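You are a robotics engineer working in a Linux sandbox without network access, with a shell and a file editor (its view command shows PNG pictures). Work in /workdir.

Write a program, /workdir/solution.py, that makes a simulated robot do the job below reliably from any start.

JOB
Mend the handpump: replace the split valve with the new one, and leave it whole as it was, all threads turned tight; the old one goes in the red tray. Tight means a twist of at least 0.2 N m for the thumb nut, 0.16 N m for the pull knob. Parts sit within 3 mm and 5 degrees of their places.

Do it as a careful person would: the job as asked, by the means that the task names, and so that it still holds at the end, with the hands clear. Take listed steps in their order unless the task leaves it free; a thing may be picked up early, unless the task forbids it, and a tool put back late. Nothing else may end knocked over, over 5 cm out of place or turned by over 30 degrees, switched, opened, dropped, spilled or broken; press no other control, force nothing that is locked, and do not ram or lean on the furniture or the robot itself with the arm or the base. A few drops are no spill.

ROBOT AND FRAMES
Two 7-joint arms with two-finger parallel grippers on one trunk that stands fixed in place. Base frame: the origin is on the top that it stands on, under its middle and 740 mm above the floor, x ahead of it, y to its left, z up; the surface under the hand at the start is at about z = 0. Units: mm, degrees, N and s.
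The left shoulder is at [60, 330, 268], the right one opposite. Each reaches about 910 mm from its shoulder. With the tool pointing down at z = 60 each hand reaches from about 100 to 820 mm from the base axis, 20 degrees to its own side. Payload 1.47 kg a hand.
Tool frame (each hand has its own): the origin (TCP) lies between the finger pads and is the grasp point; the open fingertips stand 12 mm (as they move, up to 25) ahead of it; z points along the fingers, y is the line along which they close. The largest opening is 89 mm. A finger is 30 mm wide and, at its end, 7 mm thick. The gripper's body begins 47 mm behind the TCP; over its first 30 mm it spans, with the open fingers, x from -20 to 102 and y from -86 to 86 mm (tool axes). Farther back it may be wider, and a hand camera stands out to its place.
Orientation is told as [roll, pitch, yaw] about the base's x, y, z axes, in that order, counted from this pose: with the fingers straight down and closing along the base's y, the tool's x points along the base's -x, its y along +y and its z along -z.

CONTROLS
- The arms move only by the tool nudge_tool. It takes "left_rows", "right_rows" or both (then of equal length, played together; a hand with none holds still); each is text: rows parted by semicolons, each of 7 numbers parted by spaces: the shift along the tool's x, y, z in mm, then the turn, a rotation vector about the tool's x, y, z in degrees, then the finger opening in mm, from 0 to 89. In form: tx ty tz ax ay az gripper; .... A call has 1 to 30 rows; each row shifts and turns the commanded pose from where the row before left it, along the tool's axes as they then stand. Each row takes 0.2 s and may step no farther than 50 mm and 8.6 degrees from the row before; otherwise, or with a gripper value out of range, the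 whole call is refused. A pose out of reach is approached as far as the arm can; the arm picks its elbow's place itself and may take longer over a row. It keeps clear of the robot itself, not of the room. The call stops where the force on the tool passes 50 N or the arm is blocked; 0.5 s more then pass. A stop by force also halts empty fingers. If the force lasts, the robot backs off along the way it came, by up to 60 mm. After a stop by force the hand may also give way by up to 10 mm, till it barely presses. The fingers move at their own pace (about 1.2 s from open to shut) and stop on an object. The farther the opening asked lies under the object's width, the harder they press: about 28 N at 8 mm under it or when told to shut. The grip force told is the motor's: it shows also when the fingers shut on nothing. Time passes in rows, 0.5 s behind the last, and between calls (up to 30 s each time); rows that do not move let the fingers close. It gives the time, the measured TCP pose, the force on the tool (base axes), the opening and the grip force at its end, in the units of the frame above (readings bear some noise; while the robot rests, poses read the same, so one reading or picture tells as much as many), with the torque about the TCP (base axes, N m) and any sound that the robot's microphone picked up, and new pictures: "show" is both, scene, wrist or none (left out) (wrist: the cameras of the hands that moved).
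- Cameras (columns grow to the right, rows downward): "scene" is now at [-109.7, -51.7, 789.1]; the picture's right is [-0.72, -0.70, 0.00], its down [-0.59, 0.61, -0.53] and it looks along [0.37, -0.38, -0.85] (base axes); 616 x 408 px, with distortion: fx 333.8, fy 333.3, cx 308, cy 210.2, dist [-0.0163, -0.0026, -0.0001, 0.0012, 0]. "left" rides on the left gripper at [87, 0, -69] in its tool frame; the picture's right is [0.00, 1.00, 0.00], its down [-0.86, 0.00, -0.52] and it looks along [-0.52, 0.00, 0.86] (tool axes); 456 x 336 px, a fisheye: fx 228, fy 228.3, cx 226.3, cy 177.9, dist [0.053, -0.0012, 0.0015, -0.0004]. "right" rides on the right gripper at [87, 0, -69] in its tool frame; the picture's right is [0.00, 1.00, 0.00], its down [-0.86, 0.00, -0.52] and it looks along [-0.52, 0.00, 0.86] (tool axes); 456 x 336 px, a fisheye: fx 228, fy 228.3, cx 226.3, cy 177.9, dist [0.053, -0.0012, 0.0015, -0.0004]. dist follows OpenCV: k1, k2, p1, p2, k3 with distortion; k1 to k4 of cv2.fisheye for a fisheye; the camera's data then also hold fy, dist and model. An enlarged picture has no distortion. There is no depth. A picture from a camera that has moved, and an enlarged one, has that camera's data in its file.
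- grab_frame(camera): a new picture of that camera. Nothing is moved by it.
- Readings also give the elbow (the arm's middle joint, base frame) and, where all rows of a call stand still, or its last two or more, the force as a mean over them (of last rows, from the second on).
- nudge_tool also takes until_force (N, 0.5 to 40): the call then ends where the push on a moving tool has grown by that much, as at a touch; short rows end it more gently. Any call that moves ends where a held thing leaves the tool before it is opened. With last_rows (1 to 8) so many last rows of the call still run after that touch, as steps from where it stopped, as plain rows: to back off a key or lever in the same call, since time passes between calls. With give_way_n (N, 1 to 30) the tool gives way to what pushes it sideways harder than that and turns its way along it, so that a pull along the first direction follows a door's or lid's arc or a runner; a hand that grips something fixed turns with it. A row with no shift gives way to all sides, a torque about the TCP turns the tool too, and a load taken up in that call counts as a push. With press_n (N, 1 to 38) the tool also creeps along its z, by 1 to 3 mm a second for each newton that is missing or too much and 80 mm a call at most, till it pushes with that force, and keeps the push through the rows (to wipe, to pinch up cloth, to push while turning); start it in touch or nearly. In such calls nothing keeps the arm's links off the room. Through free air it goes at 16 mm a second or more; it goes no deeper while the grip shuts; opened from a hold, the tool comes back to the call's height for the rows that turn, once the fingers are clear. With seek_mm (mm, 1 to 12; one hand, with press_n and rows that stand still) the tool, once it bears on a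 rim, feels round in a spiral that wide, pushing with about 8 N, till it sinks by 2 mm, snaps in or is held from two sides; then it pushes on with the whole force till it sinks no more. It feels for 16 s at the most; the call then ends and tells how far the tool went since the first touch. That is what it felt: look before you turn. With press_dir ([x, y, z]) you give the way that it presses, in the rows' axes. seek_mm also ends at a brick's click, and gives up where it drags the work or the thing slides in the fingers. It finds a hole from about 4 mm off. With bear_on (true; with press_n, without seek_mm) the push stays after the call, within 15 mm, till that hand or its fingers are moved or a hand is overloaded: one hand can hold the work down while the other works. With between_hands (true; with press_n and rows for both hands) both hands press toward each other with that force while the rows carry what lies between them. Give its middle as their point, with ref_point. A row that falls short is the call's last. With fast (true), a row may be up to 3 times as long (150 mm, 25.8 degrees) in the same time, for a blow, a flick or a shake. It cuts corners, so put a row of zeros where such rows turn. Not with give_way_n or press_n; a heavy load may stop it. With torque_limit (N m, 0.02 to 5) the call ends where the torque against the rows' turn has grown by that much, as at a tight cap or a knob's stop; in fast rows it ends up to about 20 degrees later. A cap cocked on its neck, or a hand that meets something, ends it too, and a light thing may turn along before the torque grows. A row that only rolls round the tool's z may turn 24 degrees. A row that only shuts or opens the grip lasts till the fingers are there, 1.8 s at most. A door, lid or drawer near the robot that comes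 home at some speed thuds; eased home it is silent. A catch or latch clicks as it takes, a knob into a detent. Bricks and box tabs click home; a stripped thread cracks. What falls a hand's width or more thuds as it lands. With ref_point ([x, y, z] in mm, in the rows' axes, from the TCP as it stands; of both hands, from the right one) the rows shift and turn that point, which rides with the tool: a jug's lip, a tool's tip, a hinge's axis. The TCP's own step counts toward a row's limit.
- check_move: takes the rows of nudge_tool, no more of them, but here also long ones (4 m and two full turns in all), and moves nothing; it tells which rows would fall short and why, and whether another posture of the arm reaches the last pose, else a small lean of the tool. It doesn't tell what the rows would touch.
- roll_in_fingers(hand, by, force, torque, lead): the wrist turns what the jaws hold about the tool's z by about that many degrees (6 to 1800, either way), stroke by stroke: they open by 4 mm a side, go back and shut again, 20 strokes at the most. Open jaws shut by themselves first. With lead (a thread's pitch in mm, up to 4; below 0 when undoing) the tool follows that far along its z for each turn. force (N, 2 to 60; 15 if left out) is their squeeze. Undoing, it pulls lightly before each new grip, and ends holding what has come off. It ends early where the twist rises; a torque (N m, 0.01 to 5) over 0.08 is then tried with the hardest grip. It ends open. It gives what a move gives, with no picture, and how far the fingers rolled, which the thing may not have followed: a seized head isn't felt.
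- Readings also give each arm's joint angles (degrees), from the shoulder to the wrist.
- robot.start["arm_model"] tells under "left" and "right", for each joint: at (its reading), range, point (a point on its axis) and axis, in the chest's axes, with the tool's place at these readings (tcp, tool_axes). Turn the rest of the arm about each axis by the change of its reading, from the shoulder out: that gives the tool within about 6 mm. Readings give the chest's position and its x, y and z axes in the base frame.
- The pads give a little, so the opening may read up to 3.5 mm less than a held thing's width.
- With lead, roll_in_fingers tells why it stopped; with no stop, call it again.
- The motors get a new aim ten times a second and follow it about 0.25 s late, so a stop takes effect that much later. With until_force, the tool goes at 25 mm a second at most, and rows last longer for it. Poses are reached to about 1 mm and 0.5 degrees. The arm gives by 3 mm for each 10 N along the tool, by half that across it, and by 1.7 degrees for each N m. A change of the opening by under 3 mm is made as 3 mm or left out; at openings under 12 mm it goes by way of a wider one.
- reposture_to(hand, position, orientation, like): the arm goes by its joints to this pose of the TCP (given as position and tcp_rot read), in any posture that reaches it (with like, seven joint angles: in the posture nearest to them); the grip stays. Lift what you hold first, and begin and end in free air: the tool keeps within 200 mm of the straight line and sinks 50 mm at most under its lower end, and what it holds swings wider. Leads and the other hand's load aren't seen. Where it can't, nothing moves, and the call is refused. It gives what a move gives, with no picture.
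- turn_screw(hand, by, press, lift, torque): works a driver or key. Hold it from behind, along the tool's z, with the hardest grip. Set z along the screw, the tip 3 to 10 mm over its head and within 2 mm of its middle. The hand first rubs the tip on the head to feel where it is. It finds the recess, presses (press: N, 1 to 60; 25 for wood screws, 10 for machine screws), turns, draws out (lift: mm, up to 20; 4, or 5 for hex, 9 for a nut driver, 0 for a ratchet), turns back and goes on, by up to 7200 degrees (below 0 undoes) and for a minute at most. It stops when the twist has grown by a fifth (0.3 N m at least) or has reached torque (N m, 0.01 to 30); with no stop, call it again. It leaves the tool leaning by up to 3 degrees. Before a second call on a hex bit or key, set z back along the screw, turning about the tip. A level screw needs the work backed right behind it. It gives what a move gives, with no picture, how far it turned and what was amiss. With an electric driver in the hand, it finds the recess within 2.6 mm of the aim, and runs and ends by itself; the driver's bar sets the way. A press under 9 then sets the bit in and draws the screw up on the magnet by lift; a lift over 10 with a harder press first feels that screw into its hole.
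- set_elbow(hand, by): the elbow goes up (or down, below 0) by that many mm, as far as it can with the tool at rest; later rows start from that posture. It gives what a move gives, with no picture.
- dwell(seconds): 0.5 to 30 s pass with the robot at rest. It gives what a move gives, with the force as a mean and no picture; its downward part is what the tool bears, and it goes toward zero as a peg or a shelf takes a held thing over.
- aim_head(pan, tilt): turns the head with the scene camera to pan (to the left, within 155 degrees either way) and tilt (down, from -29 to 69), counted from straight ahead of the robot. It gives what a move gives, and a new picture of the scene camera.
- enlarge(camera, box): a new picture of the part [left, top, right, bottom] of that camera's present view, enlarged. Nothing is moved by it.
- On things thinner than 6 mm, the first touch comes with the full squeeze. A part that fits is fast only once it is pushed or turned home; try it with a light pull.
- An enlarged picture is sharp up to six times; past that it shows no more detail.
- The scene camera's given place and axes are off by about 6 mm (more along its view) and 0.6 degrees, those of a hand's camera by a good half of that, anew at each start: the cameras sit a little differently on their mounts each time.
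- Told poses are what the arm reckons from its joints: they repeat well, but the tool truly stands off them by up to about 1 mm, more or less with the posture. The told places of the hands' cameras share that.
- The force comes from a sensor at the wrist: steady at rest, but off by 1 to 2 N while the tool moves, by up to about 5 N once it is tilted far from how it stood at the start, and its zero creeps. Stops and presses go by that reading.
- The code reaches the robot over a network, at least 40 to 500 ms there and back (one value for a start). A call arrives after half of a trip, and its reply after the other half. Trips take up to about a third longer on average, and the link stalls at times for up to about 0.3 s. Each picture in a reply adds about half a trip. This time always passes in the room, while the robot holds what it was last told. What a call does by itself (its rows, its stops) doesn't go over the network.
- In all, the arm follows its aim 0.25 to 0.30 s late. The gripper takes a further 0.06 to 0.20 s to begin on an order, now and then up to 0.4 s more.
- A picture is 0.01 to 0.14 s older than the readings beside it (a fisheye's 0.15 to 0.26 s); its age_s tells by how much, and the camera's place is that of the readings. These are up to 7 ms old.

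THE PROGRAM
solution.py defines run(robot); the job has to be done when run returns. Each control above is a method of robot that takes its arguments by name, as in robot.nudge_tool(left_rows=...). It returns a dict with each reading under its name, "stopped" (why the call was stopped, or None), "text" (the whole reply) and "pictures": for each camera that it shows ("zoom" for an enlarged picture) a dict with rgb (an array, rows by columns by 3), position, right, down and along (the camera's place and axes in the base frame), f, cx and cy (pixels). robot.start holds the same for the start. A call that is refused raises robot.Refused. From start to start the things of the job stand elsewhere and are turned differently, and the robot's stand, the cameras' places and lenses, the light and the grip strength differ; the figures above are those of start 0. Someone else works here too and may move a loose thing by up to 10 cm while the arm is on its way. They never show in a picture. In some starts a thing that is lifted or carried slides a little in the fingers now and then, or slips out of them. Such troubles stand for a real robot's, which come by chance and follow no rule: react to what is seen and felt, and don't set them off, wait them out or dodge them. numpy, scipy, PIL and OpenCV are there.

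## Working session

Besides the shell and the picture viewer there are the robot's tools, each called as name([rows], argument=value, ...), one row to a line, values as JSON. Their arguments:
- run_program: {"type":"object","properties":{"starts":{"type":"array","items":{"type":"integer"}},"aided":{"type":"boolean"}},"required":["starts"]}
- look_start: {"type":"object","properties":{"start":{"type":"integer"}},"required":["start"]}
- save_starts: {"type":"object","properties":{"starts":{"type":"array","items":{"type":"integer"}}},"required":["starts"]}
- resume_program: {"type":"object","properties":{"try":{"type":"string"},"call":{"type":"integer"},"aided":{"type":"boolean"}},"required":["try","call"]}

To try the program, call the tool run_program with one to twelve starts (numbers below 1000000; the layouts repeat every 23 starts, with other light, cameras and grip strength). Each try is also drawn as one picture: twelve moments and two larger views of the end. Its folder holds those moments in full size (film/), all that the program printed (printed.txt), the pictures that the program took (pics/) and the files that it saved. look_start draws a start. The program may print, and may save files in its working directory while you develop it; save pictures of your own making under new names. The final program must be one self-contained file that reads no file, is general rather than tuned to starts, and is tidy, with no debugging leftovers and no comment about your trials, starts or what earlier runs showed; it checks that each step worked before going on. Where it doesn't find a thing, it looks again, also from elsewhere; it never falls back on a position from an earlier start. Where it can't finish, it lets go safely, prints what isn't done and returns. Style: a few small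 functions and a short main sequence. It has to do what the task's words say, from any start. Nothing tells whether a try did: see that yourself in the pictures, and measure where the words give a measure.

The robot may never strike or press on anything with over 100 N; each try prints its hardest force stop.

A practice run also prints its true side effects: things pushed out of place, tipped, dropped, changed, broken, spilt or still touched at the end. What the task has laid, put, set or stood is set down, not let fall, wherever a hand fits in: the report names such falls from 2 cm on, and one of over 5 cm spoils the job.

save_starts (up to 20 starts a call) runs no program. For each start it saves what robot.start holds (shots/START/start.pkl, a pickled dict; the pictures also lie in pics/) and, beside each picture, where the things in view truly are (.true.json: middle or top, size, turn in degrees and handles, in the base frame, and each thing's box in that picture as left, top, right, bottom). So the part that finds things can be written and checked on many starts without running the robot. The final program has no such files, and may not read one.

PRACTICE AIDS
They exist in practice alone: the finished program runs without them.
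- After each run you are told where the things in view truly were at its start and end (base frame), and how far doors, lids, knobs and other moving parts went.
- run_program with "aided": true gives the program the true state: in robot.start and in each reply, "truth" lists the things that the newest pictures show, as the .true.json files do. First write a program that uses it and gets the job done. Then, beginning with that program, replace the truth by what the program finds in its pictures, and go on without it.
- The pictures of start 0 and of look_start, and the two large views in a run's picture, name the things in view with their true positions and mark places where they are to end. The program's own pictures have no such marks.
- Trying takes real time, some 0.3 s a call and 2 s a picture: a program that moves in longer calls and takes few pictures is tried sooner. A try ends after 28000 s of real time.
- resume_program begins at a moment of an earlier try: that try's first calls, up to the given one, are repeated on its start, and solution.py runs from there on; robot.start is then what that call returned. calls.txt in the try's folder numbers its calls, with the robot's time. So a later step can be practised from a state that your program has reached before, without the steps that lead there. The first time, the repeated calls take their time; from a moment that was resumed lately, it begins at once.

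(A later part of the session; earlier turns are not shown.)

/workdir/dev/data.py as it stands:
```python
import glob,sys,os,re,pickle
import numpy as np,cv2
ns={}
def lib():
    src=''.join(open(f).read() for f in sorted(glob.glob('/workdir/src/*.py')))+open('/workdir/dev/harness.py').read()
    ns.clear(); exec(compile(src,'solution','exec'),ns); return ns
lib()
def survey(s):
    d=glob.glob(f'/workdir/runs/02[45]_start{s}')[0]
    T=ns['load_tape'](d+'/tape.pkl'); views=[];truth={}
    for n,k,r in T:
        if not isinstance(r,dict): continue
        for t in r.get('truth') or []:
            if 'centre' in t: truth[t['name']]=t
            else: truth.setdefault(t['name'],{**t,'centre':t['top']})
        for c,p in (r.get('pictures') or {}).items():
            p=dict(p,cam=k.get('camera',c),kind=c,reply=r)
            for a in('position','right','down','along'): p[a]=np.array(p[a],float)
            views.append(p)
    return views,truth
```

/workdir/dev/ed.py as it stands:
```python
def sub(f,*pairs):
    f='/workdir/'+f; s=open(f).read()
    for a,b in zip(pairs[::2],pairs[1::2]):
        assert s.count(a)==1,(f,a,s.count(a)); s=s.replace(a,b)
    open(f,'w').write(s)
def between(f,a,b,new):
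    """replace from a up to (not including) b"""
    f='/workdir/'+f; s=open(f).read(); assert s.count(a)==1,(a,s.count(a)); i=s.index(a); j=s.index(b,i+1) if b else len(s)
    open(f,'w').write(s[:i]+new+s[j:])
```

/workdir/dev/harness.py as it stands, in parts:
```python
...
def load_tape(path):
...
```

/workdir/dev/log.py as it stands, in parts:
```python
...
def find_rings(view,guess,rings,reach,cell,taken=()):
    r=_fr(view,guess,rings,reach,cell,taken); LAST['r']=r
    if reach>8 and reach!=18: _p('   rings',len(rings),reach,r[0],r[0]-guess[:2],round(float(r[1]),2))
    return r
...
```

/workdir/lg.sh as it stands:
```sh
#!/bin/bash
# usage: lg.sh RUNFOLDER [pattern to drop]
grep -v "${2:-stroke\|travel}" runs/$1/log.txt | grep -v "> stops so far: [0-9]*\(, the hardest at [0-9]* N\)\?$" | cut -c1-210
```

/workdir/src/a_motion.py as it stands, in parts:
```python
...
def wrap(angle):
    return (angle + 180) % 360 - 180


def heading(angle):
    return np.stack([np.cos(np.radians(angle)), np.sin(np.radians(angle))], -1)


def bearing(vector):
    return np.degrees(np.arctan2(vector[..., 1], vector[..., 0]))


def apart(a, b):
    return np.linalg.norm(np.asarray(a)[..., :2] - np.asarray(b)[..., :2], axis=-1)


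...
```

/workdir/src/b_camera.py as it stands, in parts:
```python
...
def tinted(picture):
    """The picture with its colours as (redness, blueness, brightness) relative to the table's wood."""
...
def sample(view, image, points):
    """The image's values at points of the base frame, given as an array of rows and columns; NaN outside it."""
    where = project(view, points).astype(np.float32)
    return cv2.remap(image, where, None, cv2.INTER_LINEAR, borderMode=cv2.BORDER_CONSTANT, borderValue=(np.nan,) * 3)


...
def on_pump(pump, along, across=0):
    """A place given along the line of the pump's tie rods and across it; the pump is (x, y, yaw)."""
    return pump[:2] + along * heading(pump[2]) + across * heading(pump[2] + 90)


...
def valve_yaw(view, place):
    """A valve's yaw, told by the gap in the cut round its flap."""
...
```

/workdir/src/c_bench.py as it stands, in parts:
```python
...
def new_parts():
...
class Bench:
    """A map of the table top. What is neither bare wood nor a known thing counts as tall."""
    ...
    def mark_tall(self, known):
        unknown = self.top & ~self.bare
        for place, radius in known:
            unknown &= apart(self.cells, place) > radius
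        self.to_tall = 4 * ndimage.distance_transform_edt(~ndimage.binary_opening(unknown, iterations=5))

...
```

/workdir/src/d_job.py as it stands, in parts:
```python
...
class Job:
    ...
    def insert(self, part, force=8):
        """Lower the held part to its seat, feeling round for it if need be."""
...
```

View /workdir/view/a.png

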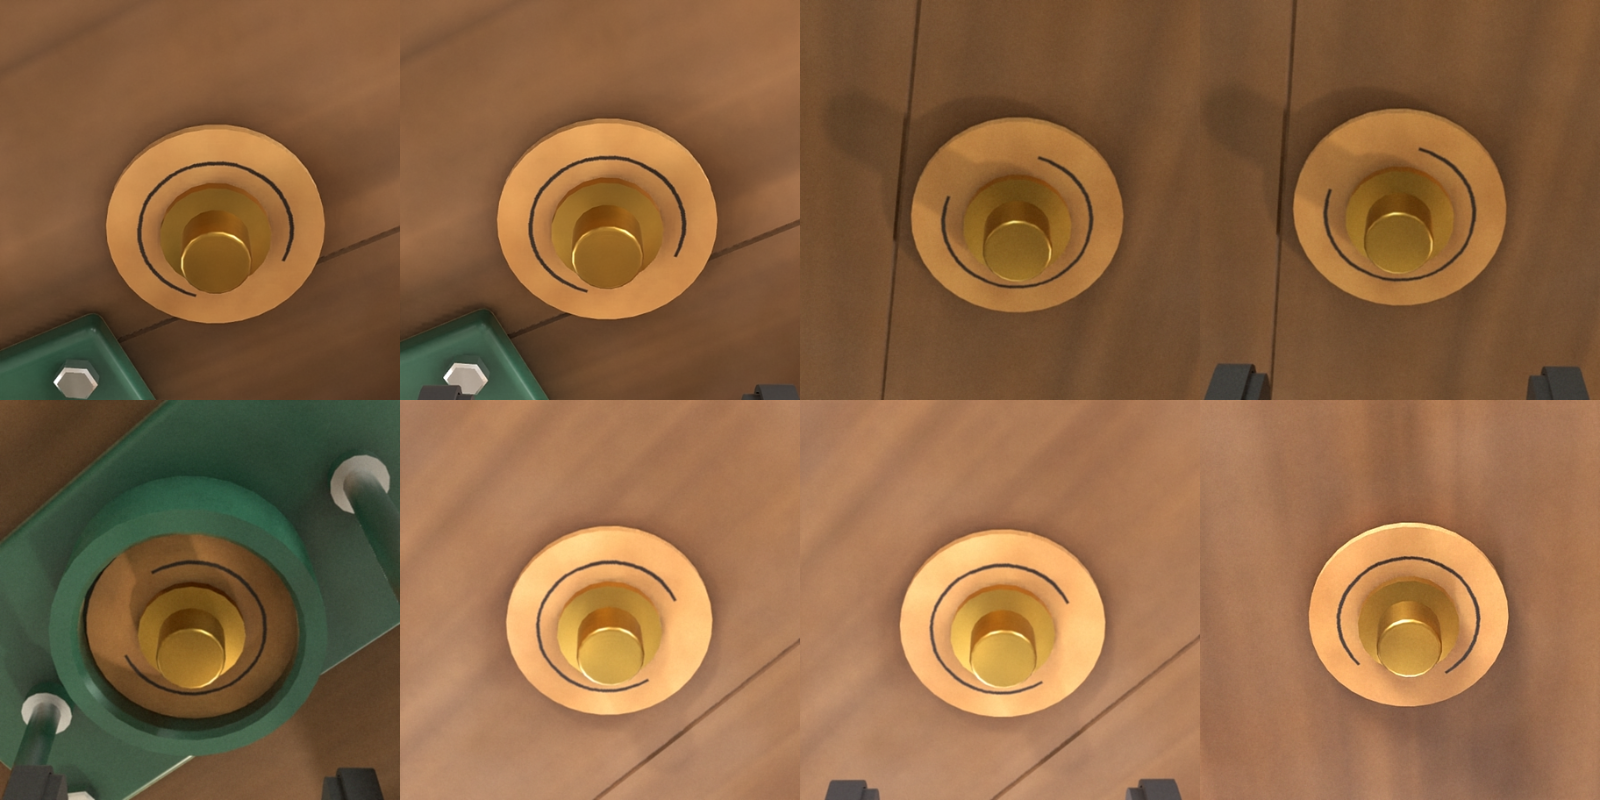

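```bash
cd /workdir; python3 - <<'E'
import sys; sys.path.insert(0,'dev')
from ed import *
between('src/b_camera.py','def valve_yaw','def ear_holes','''def valve_yaw(view, place):
    """A valve's yaw, told by the gap in the thin dark cut round its flap."""
    points = place[:2] + np.arange(15.5, 21.5, 0.25)[:, None, None] * heading(np.arange(360))
    bright = sample(view, view["tint"], np.dstack([points, np.full(points.shape[:2], place[2] + 4)]))[..., 2]
    cut = np.nan_to_num(np.minimum(bright[:-8], bright[8:]) - bright[4:-4]).max(0)
    cut = np.clip(cut / np.median(cut), 0.3, 0.6)
    return np.argmin(ndimage.gaussian_filter1d(cut, 30, mode="wrap")) - 90


''')
E
cat > dev/c13.py <<'E'
import sys,glob; sys.path.insert(0,'/workdir/dev')
from data import *
rings=ns['new_parts']()[4].rings
for d in sorted(glob.glob('runs/02[4567]_start*')):
    T=ns['load_tape'](d+'/tape.pkl'); out=[]
    for i,(n,k,r) in enumerate(T):
        if n=='enlarge':
            p=r['pictures']['zoom']
            for t in r.get('truth') or []:
                if t['name']=='new valve' and 'centre' in t:
                    c=np.array(t['centre'],float); pos=np.array(p['position'])
                    if np.linalg.norm(pos-c)>230: continue
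                    v=ns['tinted'](p); z=0 if c[2]<20 else 24
                    pl,sc=ns['find_rings'](v,c,[(a,b+z) for a,b in rings],12,.4)
                    if sc>.5: out.append((round(pos[2]),round(ns['wrap'](ns['valve_yaw'](v,np.r_[pl,z])-t['yaw']))))
    print(d,out)
E
python3 dev/c13.py
python3 - <<'E'
import sys; sys.path.insert(0,'/workdir/dev')
from data import *
T=ns['load_tape']('/workdir/runs/027_start0/tape.pkl')
ims=[cv2.resize(T[i][2]['pictures']['zoom']['rgb'],(520,520)) for i in (443,458,498,507,423,479)]
cv2.imwrite('/workdir/view/a.png',np.vstack([np.hstack(ims[:3]),np.hstack(ims[3:])])[...,::-1])
E
```

```text
runs/024_start0 [(200, 0)]
runs/024_start1 [(200, 1)]
runs/024_start10 [(200, 0)]
runs/024_start11 [(199, 1)]
runs/024_start2 [(200, 0)]
runs/024_start3 [(200, 0)]
runs/024_start4 [(200, -1)]
runs/024_start5 [(199, -1)]
runs/024_start6 [(199, 0)]
runs/024_start7 [(201, 0)]
runs/024_start8 [(200, -1)]
runs/024_start9 [(199, -1)]
runs/025_start12 [(199, 0)]
runs/025_start13 [(199, -2)]
runs/025_start14 [(200, -1)]
runs/025_start15 [(200, 0)]
runs/025_start16 [(200, 1)]
runs/025_start17 [(200, -1)]
runs/025_start18 [(199, 1)]
runs/025_start19 [(199, -1)]
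runs/025_start20 [(200, 0)]
runs/025_start21 [(200, -1)]
runs/025_start22 [(200, -1)]
runs/026_start0 [(200, 0)]
runs/026_start13 [(198, -2)]
runs/026_start2 [(199, -1)]
runs/027_start0 [(174, 0), (175, 0), (198, 0)]
runs/027_start13 [(174, -2), (174, -2)]
runs/027_start2 [(174, -1), (174, -1)]
runs/027_start6 [(174, -174)]
```

View /workdir/view/a.png

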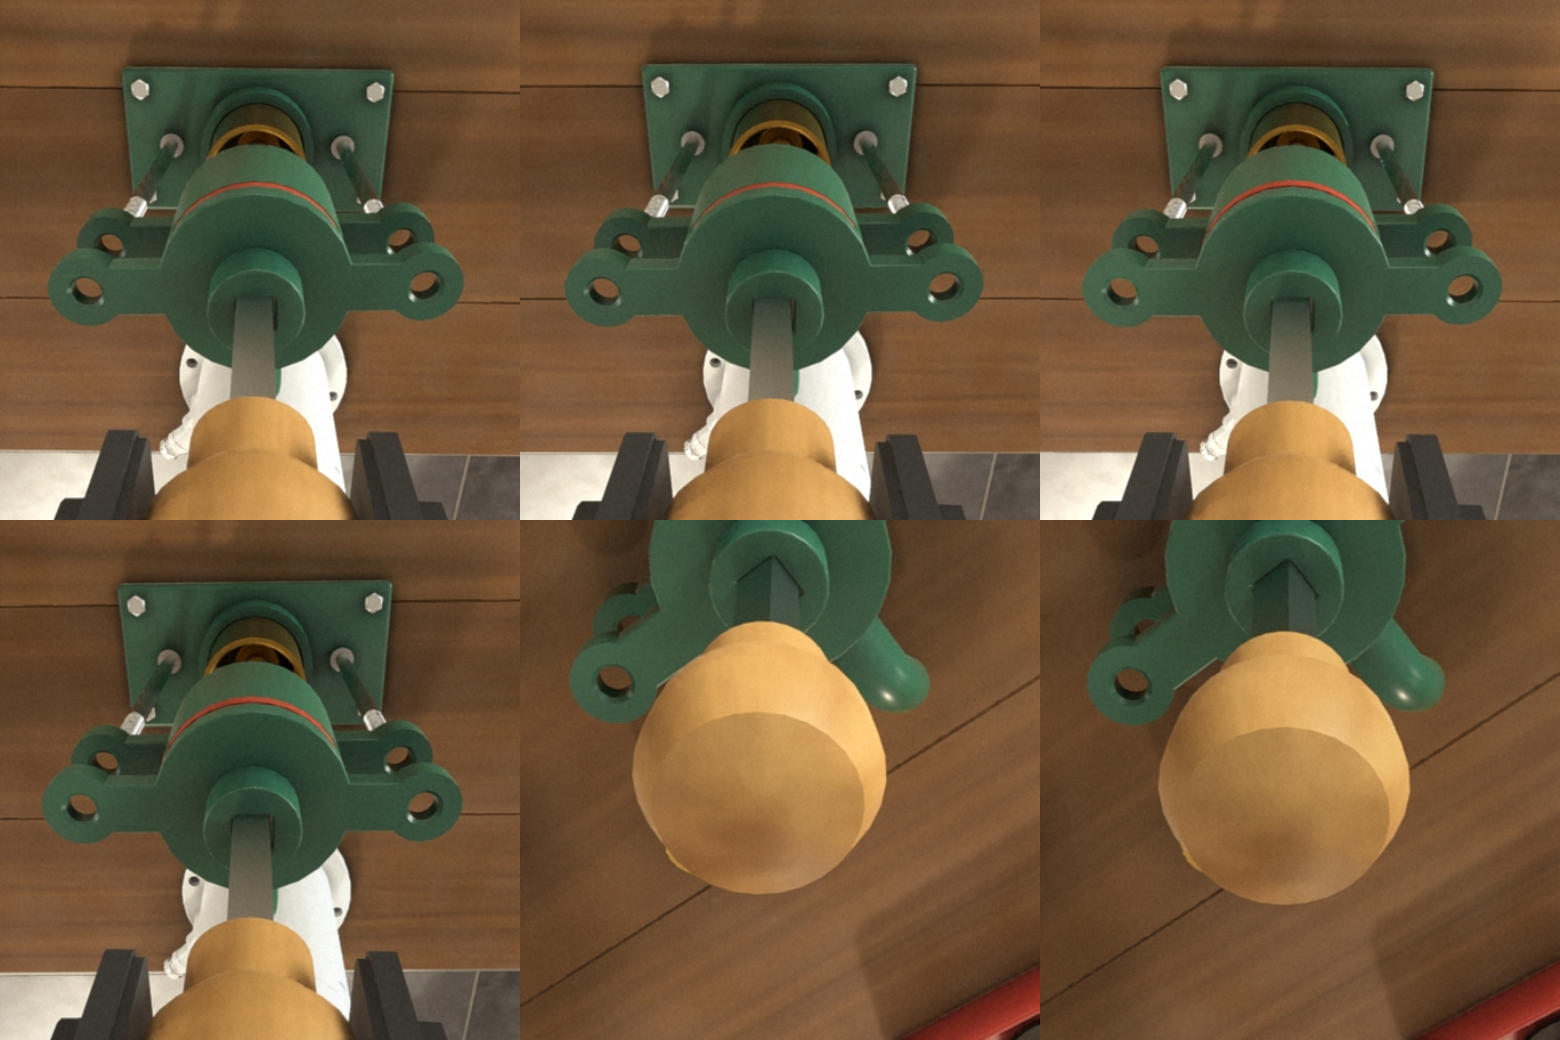

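```bash
cd /workdir; python3 - <<'E'
import sys; sys.path.insert(0,'/workdir/dev')
from data import *
globals().update(ns)
T=load_tape('/workdir/runs/027_start6/tape.pkl'); r=T[70][2]; v=tinted(r['pictures']['zoom'])
c=[t for t in r['truth'] if t['name']=='new valve'][0]; print(c)
pl,sc=find_rings(v,np.array(c['centre'],float),new_parts()[4].rings,12,.4); print(pl,sc)
points = pl[:2] + np.arange(13, 27, 0.25)[:, None, None] * heading(np.arange(360))
b=sample(v, v["tint"], np.dstack([points, np.full(points.shape[:2], 4)]))[..., 2]
cv2.imwrite('view/a.png',cv2.resize(np.clip((b+1.5)*100,0,255).astype(np.uint8),None,fx=3,fy=4))
print(np.median(b,1).round(2))
# ears
for d,idx in (('027_start0',[443,449,452,458,498,504,507,513]),('027_start13',[465,468]),('027_start2',None)):
    T=load_tape('runs/'+d+'/tape.pkl'); side='left' if '13' in d else 'right'; pose=None
    for i,(n,k,r) in enumerate(T):
        if isinstance(r,dict) and side+'_position' in r: pose=np.r_[r[side+'_position'],r[side+'_tcp_rot'][2]]
        if n=='enlarge' and abs(pose[2]-345)<3 and i>350:
            v=tinted(r['pictures']['zoom']); out=[]
            tr={t['name']:t for t in r['truth']}
            for h in (57.5,20):
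                z=pose[2]+h-165
                f=[find_rings(v,on_pump(np.r_[pose[:2],pose[3]+90],a),[(5.25,z)],9,.3) for a in(-52,52)]
                (a,b),s=zip(*f); sc=104/apart(a,b); cam=v['position'][:2]
                out+=[np.round((a+b)/2-pose[:2],1),np.round(cam+((a+b)/2-cam)*sc-pose[:2],1),round(float(apart(a,b)),1),round(wrap(bearing(b-a)-pose[3]-90),1),np.round(s,2)]
            print(d,i,*out,[(np.round(np.array(tr[n]['centre'])-pose[:3]),tr[n]['tilt']) for n in tr if n in('pump head','guide plate') and 'centre' in tr[n]])
E
```

```text
{'name': 'new valve', 'centre': [434.0, 7.0, 10.0], 'size': [52.0, 52.0, 19.0], 'yaw': 126.0, 'tilt': 0, 'foot_top_z': [0.0, 19.0]}
[436.58190096   9.16177419] 0.5690444440364981
[ 0.13  0.14  0.15  0.16  0.18  0.19  0.2   0.2   0.23  0.24  0.23  0.18
  0.14  0.13  0.18  0.23  0.21  0.21  0.23  0.26  0.3   0.32  0.34  0.34
  0.34  0.34  0.34  0.35  0.35  0.35  0.36  0.36  0.36  0.36  0.37  0.37
  0.37  0.37  0.37  0.38  0.37  0.38  0.39  0.39  0.39  0.37  0.01 -0.21
 -0.2  -0.19 -0.18 -0.19 -0.19 -0.17 -0.16 -0.15]
027_start0 443 [4.1 5.8] [4.  5.7] 103.7 1.3 [0.55 0.62] [3.5 7.4] [3.6 7.5] 104.1 0.6 [0.55 0.51] [(array([   3.,    4., -104.]), 2)]
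027_start0 449 [3.5 5.7] [2.7 5. ] 102.7 0.6 [0.57 0.58] [3.3 7.3] [3.1 7.1] 103.8 0.6 [0.56 0.53] [(array([   3.,    3., -104.]), 2)]
027_start0 452 [3.1 5.7] [2.2 4.9] 102.4 0.6 [0.56 0.6 ] [3.6 7.1] [4.  7.5] 104.8 1.0 [0.52 0.51] [(array([   2.,    2., -105.]), 2)]
027_start0 458 [4.1 6. ] [3.7 5.7] 103.4 1.1 [0.56 0.57] [3.3 7.5] [3.2 7.4] 103.8 0.6 [0.52 0.51] [(array([   3.,    3., -104.]), 2)]
027_start0 498 [3.3 5.9] [3.4 6. ] 104.1 0.5 [0.53 0.67] [3.2 7.5] [3.9 8.2] 105.3 1.1 [0.53 0.57] [(array([   3.,    3., -103.]), 1)]
027_start0 504 [2.5 6.7] [2.3 6.6] 103.8 0.8 [0.59 0.64] [2.1 8.3] [2.8 8.8] 105.1 1.1 [0.5  0.59] [(array([   1.,    4., -104.]), 1)]
027_start0 507 [4.3 6.7] [4.  6.4] 103.5 0.6 [0.55 0.67] [4.3 8.2] [4.9 8.8] 105.1 0.9 [0.53 0.56] [(array([   3.,    4., -104.]), 1)]
027_start0 513 [3.2 7. ] [3.1 6.9] 103.8 0.8 [0.59 0.6 ] [3.  8.8] [3.7 9.4] 105.2 1.2 [0.53 0.58] [(array([   2.,    4., -104.]), 1)]
027_start13 465 [-2.5  1.9] [-4.   1.9] 102.4 -0.7 [0.66 0.51] [-2.2  2.3] [-2.8  2.3] 103.3 0.2 [0.56 0.47] [(array([  -2.,    0., -104.]), 1)]
027_start13 468 [-3.4  1.9] [-4.6  1.9] 102.6 -0.7 [0.65 0.54] [-2.8  2.3] [-3.2  2.3] 103.6 0.4 [0.57 0.48] [(array([  -3.,    0., -103.]), 1)]
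027_start2 415 [ 4.  -0.5] [ 5.4 -0.5] 105.9 -0.9 [0.55 0.68] [ 4.9 -0.7] [ 6.3 -0.7] 105.9 -1.2 [0.63 0.57] [(array([   4.,   -1., -104.]), 2)]
027_start2 419 [ 3.5 -1.5] [ 4.  -1.5] 104.6 -0.4 [0.56 0.67] [ 4.7 -1. ] [ 6.3 -1. ] 106.1 -1.1 [0.62 0.57] [(array([   5.,   -0., -103.]), 2)]
027_start2 422 [ 2.7 -1.7] [ 3.  -1.7] 104.4 -0.5 [0.55 0.67] [ 3.4 -1.1] [ 5.  -1.1] 105.9 -1.2 [0.61 0.55] [(array([   4.,   -0., -104.]), 1)]
027_start2 428 [ 3.7 -0.9] [ 5.1 -0.9] 105.8 -0.8 [0.55 0.68] [ 4.6 -1.1] [ 5.9 -1.1] 105.8 -1.1 [0.61 0.56] [(array([   5.,   -0., -104.]), 2)]
```

View /workdir/view/a.png

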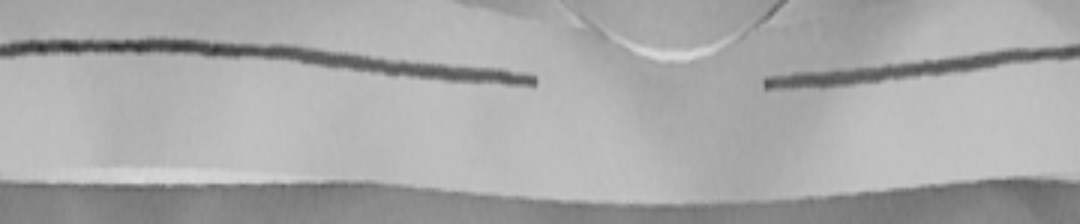

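```bash
cd /workdir; ls dev; cat dev/c12.py | head -60
```

```text
base.py
c1.py
c10.py
c11.py
c12.py
c13.py
c2.py
c3.py
c4.py
c5.py
c6.py
c7.py
c8.py
c9.py
data.py
e1.py
e10.py
e11.py
e12.py
e13.py
e14.py
e15.py
e16.py
e17.py
e18.py
e19.py
e2.py
e3.py
e4.py
e5.py
e6.py
e7.py
e8.py
e9.py
ed.py
harness.py
log.py
moved.py
tp.py
from data import *
globals().update(ns)
ims=[]
for s in range(23):
    V,T=survey(s)
    W=[tinted(v) for v in V[:3] if v['kind']=='left']+[tinted(v) for v in V[3:4]+V[6:13]]
    b=Bench(W)
    P,Tr,N=[np.array(T[k]['centre'][:2]) for k in('pull knob','red tray','new valve')]
    b.mark_tall([(P,110),(Tr,90),(N,45),((60,330),100),((60,-330),100),((0,0),100)])
    angles=np.linspace(-20,90,12); clear=b.at(b.to_tall,np.array([60,330])+100*heading(angles-90))
    print(s,[round(float(apart(p,N))) for p,_ in b.patches(TAN,(52,),[0],3)],round(apart(next(b.patches(GREEN,(165,88),range(0,180,5),1))[0],P)),round(apart(next(b.patches(RED,(120,96),range(0,180,5),1))[0],Tr)),np.round(clear).astype(int))
    C=b.colours
    im=np.clip(np.exp(np.dstack([C[...,1]-.4,0*C[...,0],C[...,0]+.35])+C[...,2:])*90,0,255); im[~b.bare]=im[~b.bare]*.8+(60,0,0); im[~b.top]*=.3; im[b.to_tall==0]=(0,255,0)
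    ims.append(cv2.putText(np.ascontiguousarray(im[::-1,::-1]).astype(np.uint8),str(s),(3,14),0,.5,(255,255,255)))
ims.append(ims[0]*0)
cv2.imwrite('../view/a.png',cv2.resize(np.vstack([np.hstack(ims[i:i+4]) for i in range(0,24,4)]),None,fx=.7,fy=.7,interpolation=cv2.INTER_AREA))
```

```bash
cd /workdir/dev; cat > c14.py <<'E'
from data import *
globals().update(ns)
import pickle
ims=[]; keep={}
for s in range(23):
    V,T=survey(s)
    W=[tinted(v) for v in V[:3] if v['kind']=='left']+[tinted(v) for v in V[3:4]+V[6:13]]
    b=Bench(W)
    P,Tr,N=[np.array(T[k]['centre'][:2]) for k in('pull knob','red tray','new valve')]
    bases=[np.array([60,330.]),np.array([60,-330.])]
    b.mark_tall([(P,110),(Tr,90),(N,45),((60,330),100),((60,-330),100),((0,0),100)])
    keep[s]=dict({k:v for k,v in b.__dict__.items() if k not in('cells',)},T=T)
    idle=max(bases,key=lambda a:min(apart(t,a) for t in(P,Tr,N))); base=-idle*(-1,1)
    spots=b.cells
    c1=b.to_edge>95
    c2=(abs(apart(spots, base) - 410) < 195) & (apart(spots, idle) > 260) & (spots[..., 0] > 80)&(apart(spots,(0,0))>225)
    c3=np.all([apart(spots,t)>190 for t in(P,Tr,N)],0)
    C=b.colours
    im=np.clip(np.exp(np.dstack([C[...,1]-.4,0*C[...,0],C[...,0]+.35])+C[...,2:])*90,0,255); im[~b.bare]=im[~b.bare]*.8+(60,0,0); im[~b.top]*=.3; im[b.to_tall==0]=(0,155,0)
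    im[c1]=im[c1]*.6+(100,100,100); im[c1&c2]=(0,200,255); im[c1&c2&c3]=(255,255,255)
    print(s,(c1&c2&c3).sum(),P,Tr,N)
    ims.append(cv2.putText(np.ascontiguousarray(im[::-1,::-1]).astype(np.uint8),str(s),(3,24),0,.9,(255,255,255),2))
pickle.dump(keep,open('/workdir/dev/benches.pkl','wb'))
ims.append(ims[0]*0)
cv2.imwrite('../view/a.png',np.vstack([np.hstack(ims[i:i+4]) for i in range(0,24,4)]))
E
python3 c14.py
```

```text
0 1042 [ 177. -205.] [ 403. -403.] [ 251. -476.]
1 963 [ 247. -276.] [ 245. -476.] [ 369. -388.]
2 2986 [180.  30.] [ 111. -170.] [230. -87.]
3 0 [134. -35.] [308.  83.] [450.  71.]
4 325 [ 247. -276.] [ 397. -409.] [ 212. -429.]
5 1750 [ 177. -205.] [ 248. -537.] [ 278. -328.]
6 0 [  64. -106.] [238.  29.] [434.   7.]
7 1937 [ 177. -205.] [ 295. -370.] [ 367. -513.]
8 1559 [ 247. -276.] [ 377. -441.] [ 243. -522.]
9 2097 [ 177. -205.] [ 286. -334.] [ 267. -523.]
10 2016 [ 247. -276.] [ 474. -474.] [ 221. -476.]
11 0 [134. -35.] [262.  96.] [421.  56.]
12 3723 [180.  30.] [ 120. -191.] [  13. -121.]
13 49 [120. -30.] [113. 123.] [269. 119.]
14 1536 [ 247. -276.] [ 198. -414.] [ 316. -511.]
15 0 [  64. -106.] [262. 120.] [297. -60.]
16 2301 [ 247. -276.] [ 332. -604.] [ 217. -511.]
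17 90 [  64. -177.] [185. -52.] [ 180. -224.]
18 31 [120. -30.] [144. 121.] [320. 203.]
19 0 [  64. -106.] [405. -23.] [187.  14.]
20 16 [120. -30.] [126. 138.] [227. -39.]
21 2803 [180.  30.] [ 194. -170.] [   4. -168.]
22 49 [120. -30.] [145. 192.] [224.  47.]
```

View /workdir/view/a.png

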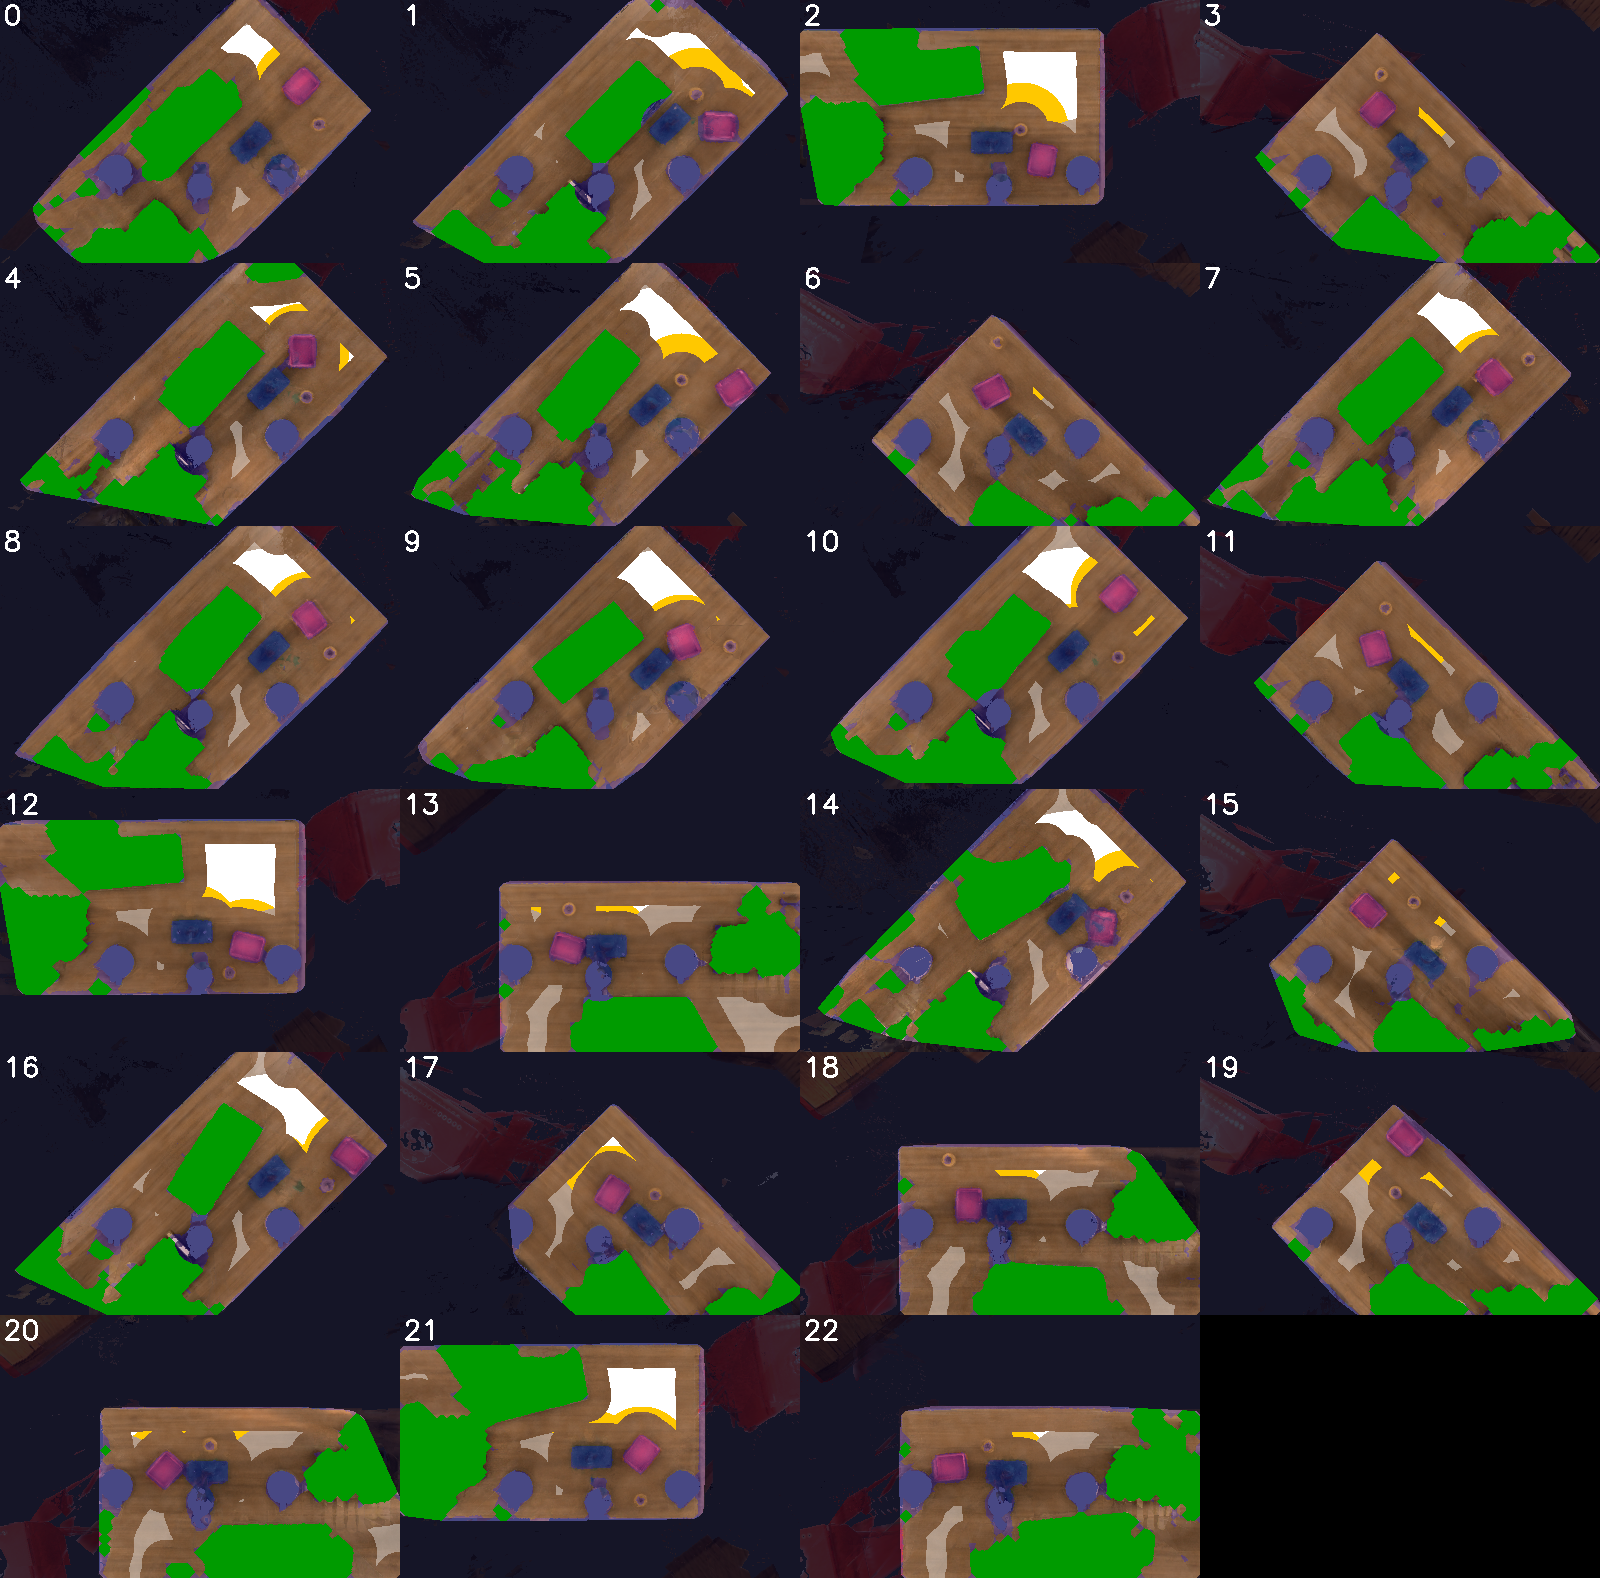

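```bash
cd /workdir; ./lg.sh 027_start2 | awk '$1>715 && $1<860'; grep stroke runs/027_start0/log.txt | awk '$1>1188 && $1<1770' | cut -c1-120
```

```text
 734.5 #340    rings 2 12 [504.4 -43.4] [0.11 0.13] 0.91
 734.5 #340 locate barrel [504.4 -43.4   0. ] err [-0.57  0.56] yaw -117 -117.0 tilt 0
 746.4 #348 !! take the fingers missed the barrel
 754.8 #357    rings 2 12 [493.7 -51.7] [-10.7  -8.3] 0.08
 759.9 #363    rings 2 150 [591.3 -77.1] [ 86.9 -33.7] 0.93
 773.2 #370    rings 2 12 [591.4 -77.5] [ 0.12 -0.33] 0.91
 773.2 #370 locate barrel [591.4 -77.5   0. ] err [-0.55  0.52] yaw -117 -119.0 tilt 0
 785.8 #378 took barrel [ 591.3  -77.5   92.1 -150. ] w 52.0 shift -0.1 F [ 0.   0.1 -3.2]
 813.9 #387   feel 99.0 8 True 104.4 F [ 0.  -0.1 -2.7]
 813.9 #387 let go barrel [ 179.8   30.2  104.4 -123.1] dz 0.4 w 52.0 F [ 0.  -0.1 -2.7] phi -15
 827.2 #397    rings 3 12 [ 376.  -210.5] [4.1 1.1] 0.43
 827.2 #397 locate head [ 376.  -210.5    0. ] err [0.02 0.54] yaw -90 -90.0 tilt 0
 842.5 #407   bears 0.09
 845.9 #409   bears 8.7
 845.9 #409 took head [ 375.4 -210.4  184.7 -179.9] w 39.2 shift -0.22 F [ 0.1 -0.  -8.7]
 853.3 #415    rings 1 9 [185.   82.1] [5.7 0.2] 0.54
 853.3 #415    rings 1 9 [183.5 -22.7] [ 3.7 -0.6] 0.67
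 856.1 #419    rings 1 9 [178.1  81. ] [ 4.  -1.4] 0.54
 856.1 #419    rings 1 9 [178.9 -22.5] [ 4.6 -0.9] 0.65
 857.8 #422    rings 1 9 [179.9  81.7] [ 3.7 -1.7] 0.52
 857.8 #422    rings 1 9 [179.5 -21.5] [ 3.4 -0.9] 0.66
1196.5 #563   stroke -1 154.2 yaw -40 F [-0.8 -2.7  4.8] T 0.03 w 23.6 
1201.8 #565   stroke -1 153.9 yaw -40 F [2.2 0.3 3.9] T 0.03 w 24.4 
1207.4 #567   stroke -1 153.7 yaw -40 F [-0.4 -2.2  5.2] T 0.02 w 25.2 
1212.7 #569   stroke -1 153.4 yaw -40 F [ 0.  -2.1  5.3] T 0.02 w 25.2 
1218.4 #571   stroke -1 153.1 yaw -40 F [2.4 2.1 2.1] T 0.02 w 23.6 
1223.6 #573   stroke -1 152.8 yaw -40 F [-0.4 -1.8  4.9] T 0.03 w 24.8 
1228.7 #575   stroke -1 152.6 yaw -40 F [1.5 0.3 4.1] T 0.02 w 25.2 
1234.1 #577   stroke -1 152.3 yaw -40 F [-1.2 -1.6  5.5] T 0.02 w 25.2 
1239.4 #579   stroke -1 152.0 yaw -40 F [-2.1  3.8  3.6] T 0.02 w 23.6 
1244.8 #581   stroke -1 151.7 yaw -40 F [-0.1 -0.8  4.9] T 0.02 w 24.4 
1250.0 #583   stroke -1 151.4 yaw -40 F [1.2 1.6 3.8] T 0.02 w 25.2 
1255.3 #585   stroke -1 151.2 yaw -40 F [-1.4 -1.6  5. ] T 0.02 w 25.2 
1260.8 #587   stroke -1 150.9 yaw -40 F [1.1 2.7 3.3] T 0.02 w 23.6 
1266.0 #589   stroke -1 150.6 yaw -40 F [1.8 2.2 3.9] T 0.02 w 24.8 
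1271.4 #591   stroke -1 150.3 yaw -40 F [-1.   0.   3.3] T 0.02 w 25.2 
1277.4 #593   stroke -1 150.1 yaw -40 F [ 0.  -0.1  3.5] T 0.02 w 25.2 
1282.9 #595   stroke -1 149.8 yaw -40 F [1.5 3.1 3.4] T 0.02 w 23.6 
1288.5 #597   stroke -1 149.5 yaw -40 F [ 0.2 -0.2  3.4] T 0.02 w 24.8 
1293.7 #599   stroke -1 149.2 yaw -40 F [-0.5  0.   3.4] T 0.02 w 25.2 
1298.9 #601   stroke -1 148.9 yaw -40 F [-1.  -0.8  5.5] T 0.02 w 25.2 
1304.2 #603   stroke -1 148.7 yaw -40 F [-0.9 -0.8  5.6] T 0.02 w 23.6 
1309.4 #605   stroke -1 148.4 yaw -40 F [ 0.1 -0.4  3.6] T 0.02 w 24.4 
1314.8 #607   stroke -1 148.1 yaw -40 F [-0.8 -1.7  5.5] T 0.02 w 25.2 
1320.1 #609   stroke -1 147.8 yaw -40 F [-0.1 -1.   5.7] T 0.02 w 25.2 
1325.2 #611   stroke -1 147.6 yaw -40 F [ 0.4 -1.2  5.4] T 0.02 w 23.6 
1333.8 #613   stroke -1 147.3 yaw -40 F [-0.3  0.1  3.1] T 0.02 w 24.8 
1342.6 #615   stroke -1 147.0 yaw -40 F [-0.1 -0.3  3.8] T 0.02 w 25.2 
1350.9 #617   stroke -1 147.0 yaw -40 F [-0.1 -0.7  3.4] T 0.02 w 25.2 
1359.2 #619   stroke -1 147.0 yaw -40 F [ 0.3 -0.6  3.9] T 0.03 w 23.6 
1368.2 #621   stroke -1 147.0 yaw -39 F [-0.4 -1.6  4.8] T 0.03 w 24.8 
1376.7 #623   stroke -1 147.0 yaw -40 F [ 0.1 -0.1  3.5] T 0.04 w 25.2 
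1385.6 #625   stroke -1 147.0 yaw -40 F [-0.1  0.2  3.2] T 0.01 w 24.8 
1390.9 #627   stroke -1 147.0 yaw 33 F [-0.3  0.1  0.4] T -0.05 w 23.6 STOP
1402.2 #633   stroke -1 147.0 yaw 19 F [0.5 0.2 0.9] T -0.05 w 23.6 STOP
1414.2 #639   stroke -1 147.0 yaw 18 F [-0.2 -0.2  1.3] T -0.05 w 25.2 STOP
1425.7 #645   stroke -1 147.0 yaw 20 F [-0.2  1.5  0.2] T -0.03 w 23.6 STOP
1437.0 #651   stroke -1 147.0 yaw 25 F [0.2 0.8 0.5] T 0.01 w 25.2 STOP
1447.1 #657   stroke -1 147.0 yaw 34 F [-0.2 -0.1  1.1] T -0.05 w 23.6 STOP
1457.6 #663   stroke -1 147.0 yaw 26 F [-0.1  1.6  0.8] T -0.04 w 23.6 STOP
1468.5 #669   stroke -1 147.0 yaw 29 F [-0.4 -0.2  1.1] T -0.06 w 25.2 STOP
1478.8 #675   stroke -1 147.0 yaw 38 F [-0.2  0.   0.2] T 0.02 w 24.4 STOP
1547.8 #709   stroke -1 154.2 yaw -40 F [-2.2 -1.5  6.3] T 0.02 w 23.6 
1553.0 #711   stroke -1 153.9 yaw -40 F [-3.4 -2.4  6.5] T 0.02 w 23.6 
1558.3 #713   stroke -1 153.7 yaw -40 F [0.2 1.3 4.9] T 0.02 w 23.6 
1563.7 #715   stroke -1 153.4 yaw -40 F [-2.2 -0.8  5.8] T 0.02 w 23.6 
1569.0 #717   stroke -1 153.1 yaw -40 F [-2.4 -1.2  6.7] T 0.01 w 23.6 
1574.3 #719   stroke -1 152.8 yaw -40 F [-0.7  1.4  4.6] T 0.02 w 23.6 
1579.8 #721   stroke -1 152.6 yaw -40 F [-0.4  1.4  4.5] T 0.01 w 23.6 
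1585.3 #723   stroke -1 152.3 yaw -40 F [-0.2  1.6  4.1] T 0.0 w 23.6 
1590.5 #725   stroke -1 152.0 yaw -40 F [-0.5  1.9  4.8] T 0.01 w 23.6 
1596.5 #727   stroke -1 151.7 yaw -40 F [0.1 1.2 3.9] T 0.0 w 23.6 
1602.1 #729   stroke -1 151.4 yaw -40 F [0.1 2.8 2.5] T 0.0 w 23.6 
1607.5 #731   stroke -1 151.2 yaw -40 F [-1.6  5.   3.2] T -0.01 w 23.2 
1612.6 #733   stroke -1 150.9 yaw -40 F [0.4 2.2 4.7] T 0.01 w 23.6 
1618.2 #735   stroke -1 150.6 yaw -40 F [0.4 2.2 4.4] T 0.02 w 23.6 
1624.1 #737   stroke -1 150.3 yaw -40 F [0.9 1.5 4.5] T 0.01 w 23.6 
1629.4 #739   stroke -1 150.1 yaw -40 F [0.6 2.4 4.2] T 0.0 w 23.6 
1635.6 #741   stroke -1 149.8 yaw -40 F [0.3 1.6 4.9] T 0.0 w 23.6 
1641.0 #743   stroke -1 149.6 yaw 2 F [0.4 0.4 1.4] T -0.01 w 23.6 STOP
1651.0 #749   stroke -1 149.6 yaw 37 F [-1.7  0.6  1.9] T -0.1 w 24.8 STOP
1662.7 #755   stroke -1 149.6 yaw 21 F [0.5 1.7 0.7] T 0.03 w 24.0 STOP
1690.8 #766   stroke -1 147.0 yaw -4 F [-0.3  0.5  0.8] T 0.06 w 23.6 STOP
1715.0 #776   stroke -1 149.5 yaw 16 F [-1.3  0.7  0.6] T 0.07 w 24.4 STOP
1726.0 #782   stroke -1 149.2 yaw -40 F [0.  0.9 0.5] T 0.24 w 24.8 
1731.9 #784   stroke -1 149.0 yaw -31 F [ 0.7 -0.4  0.6] T 0.04 w 24.0 STOP
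1762.1 #796   stroke -1 147.0 yaw -7 F [0.2 0.1 0.4] T 0.07 w 23.6 STOP
```

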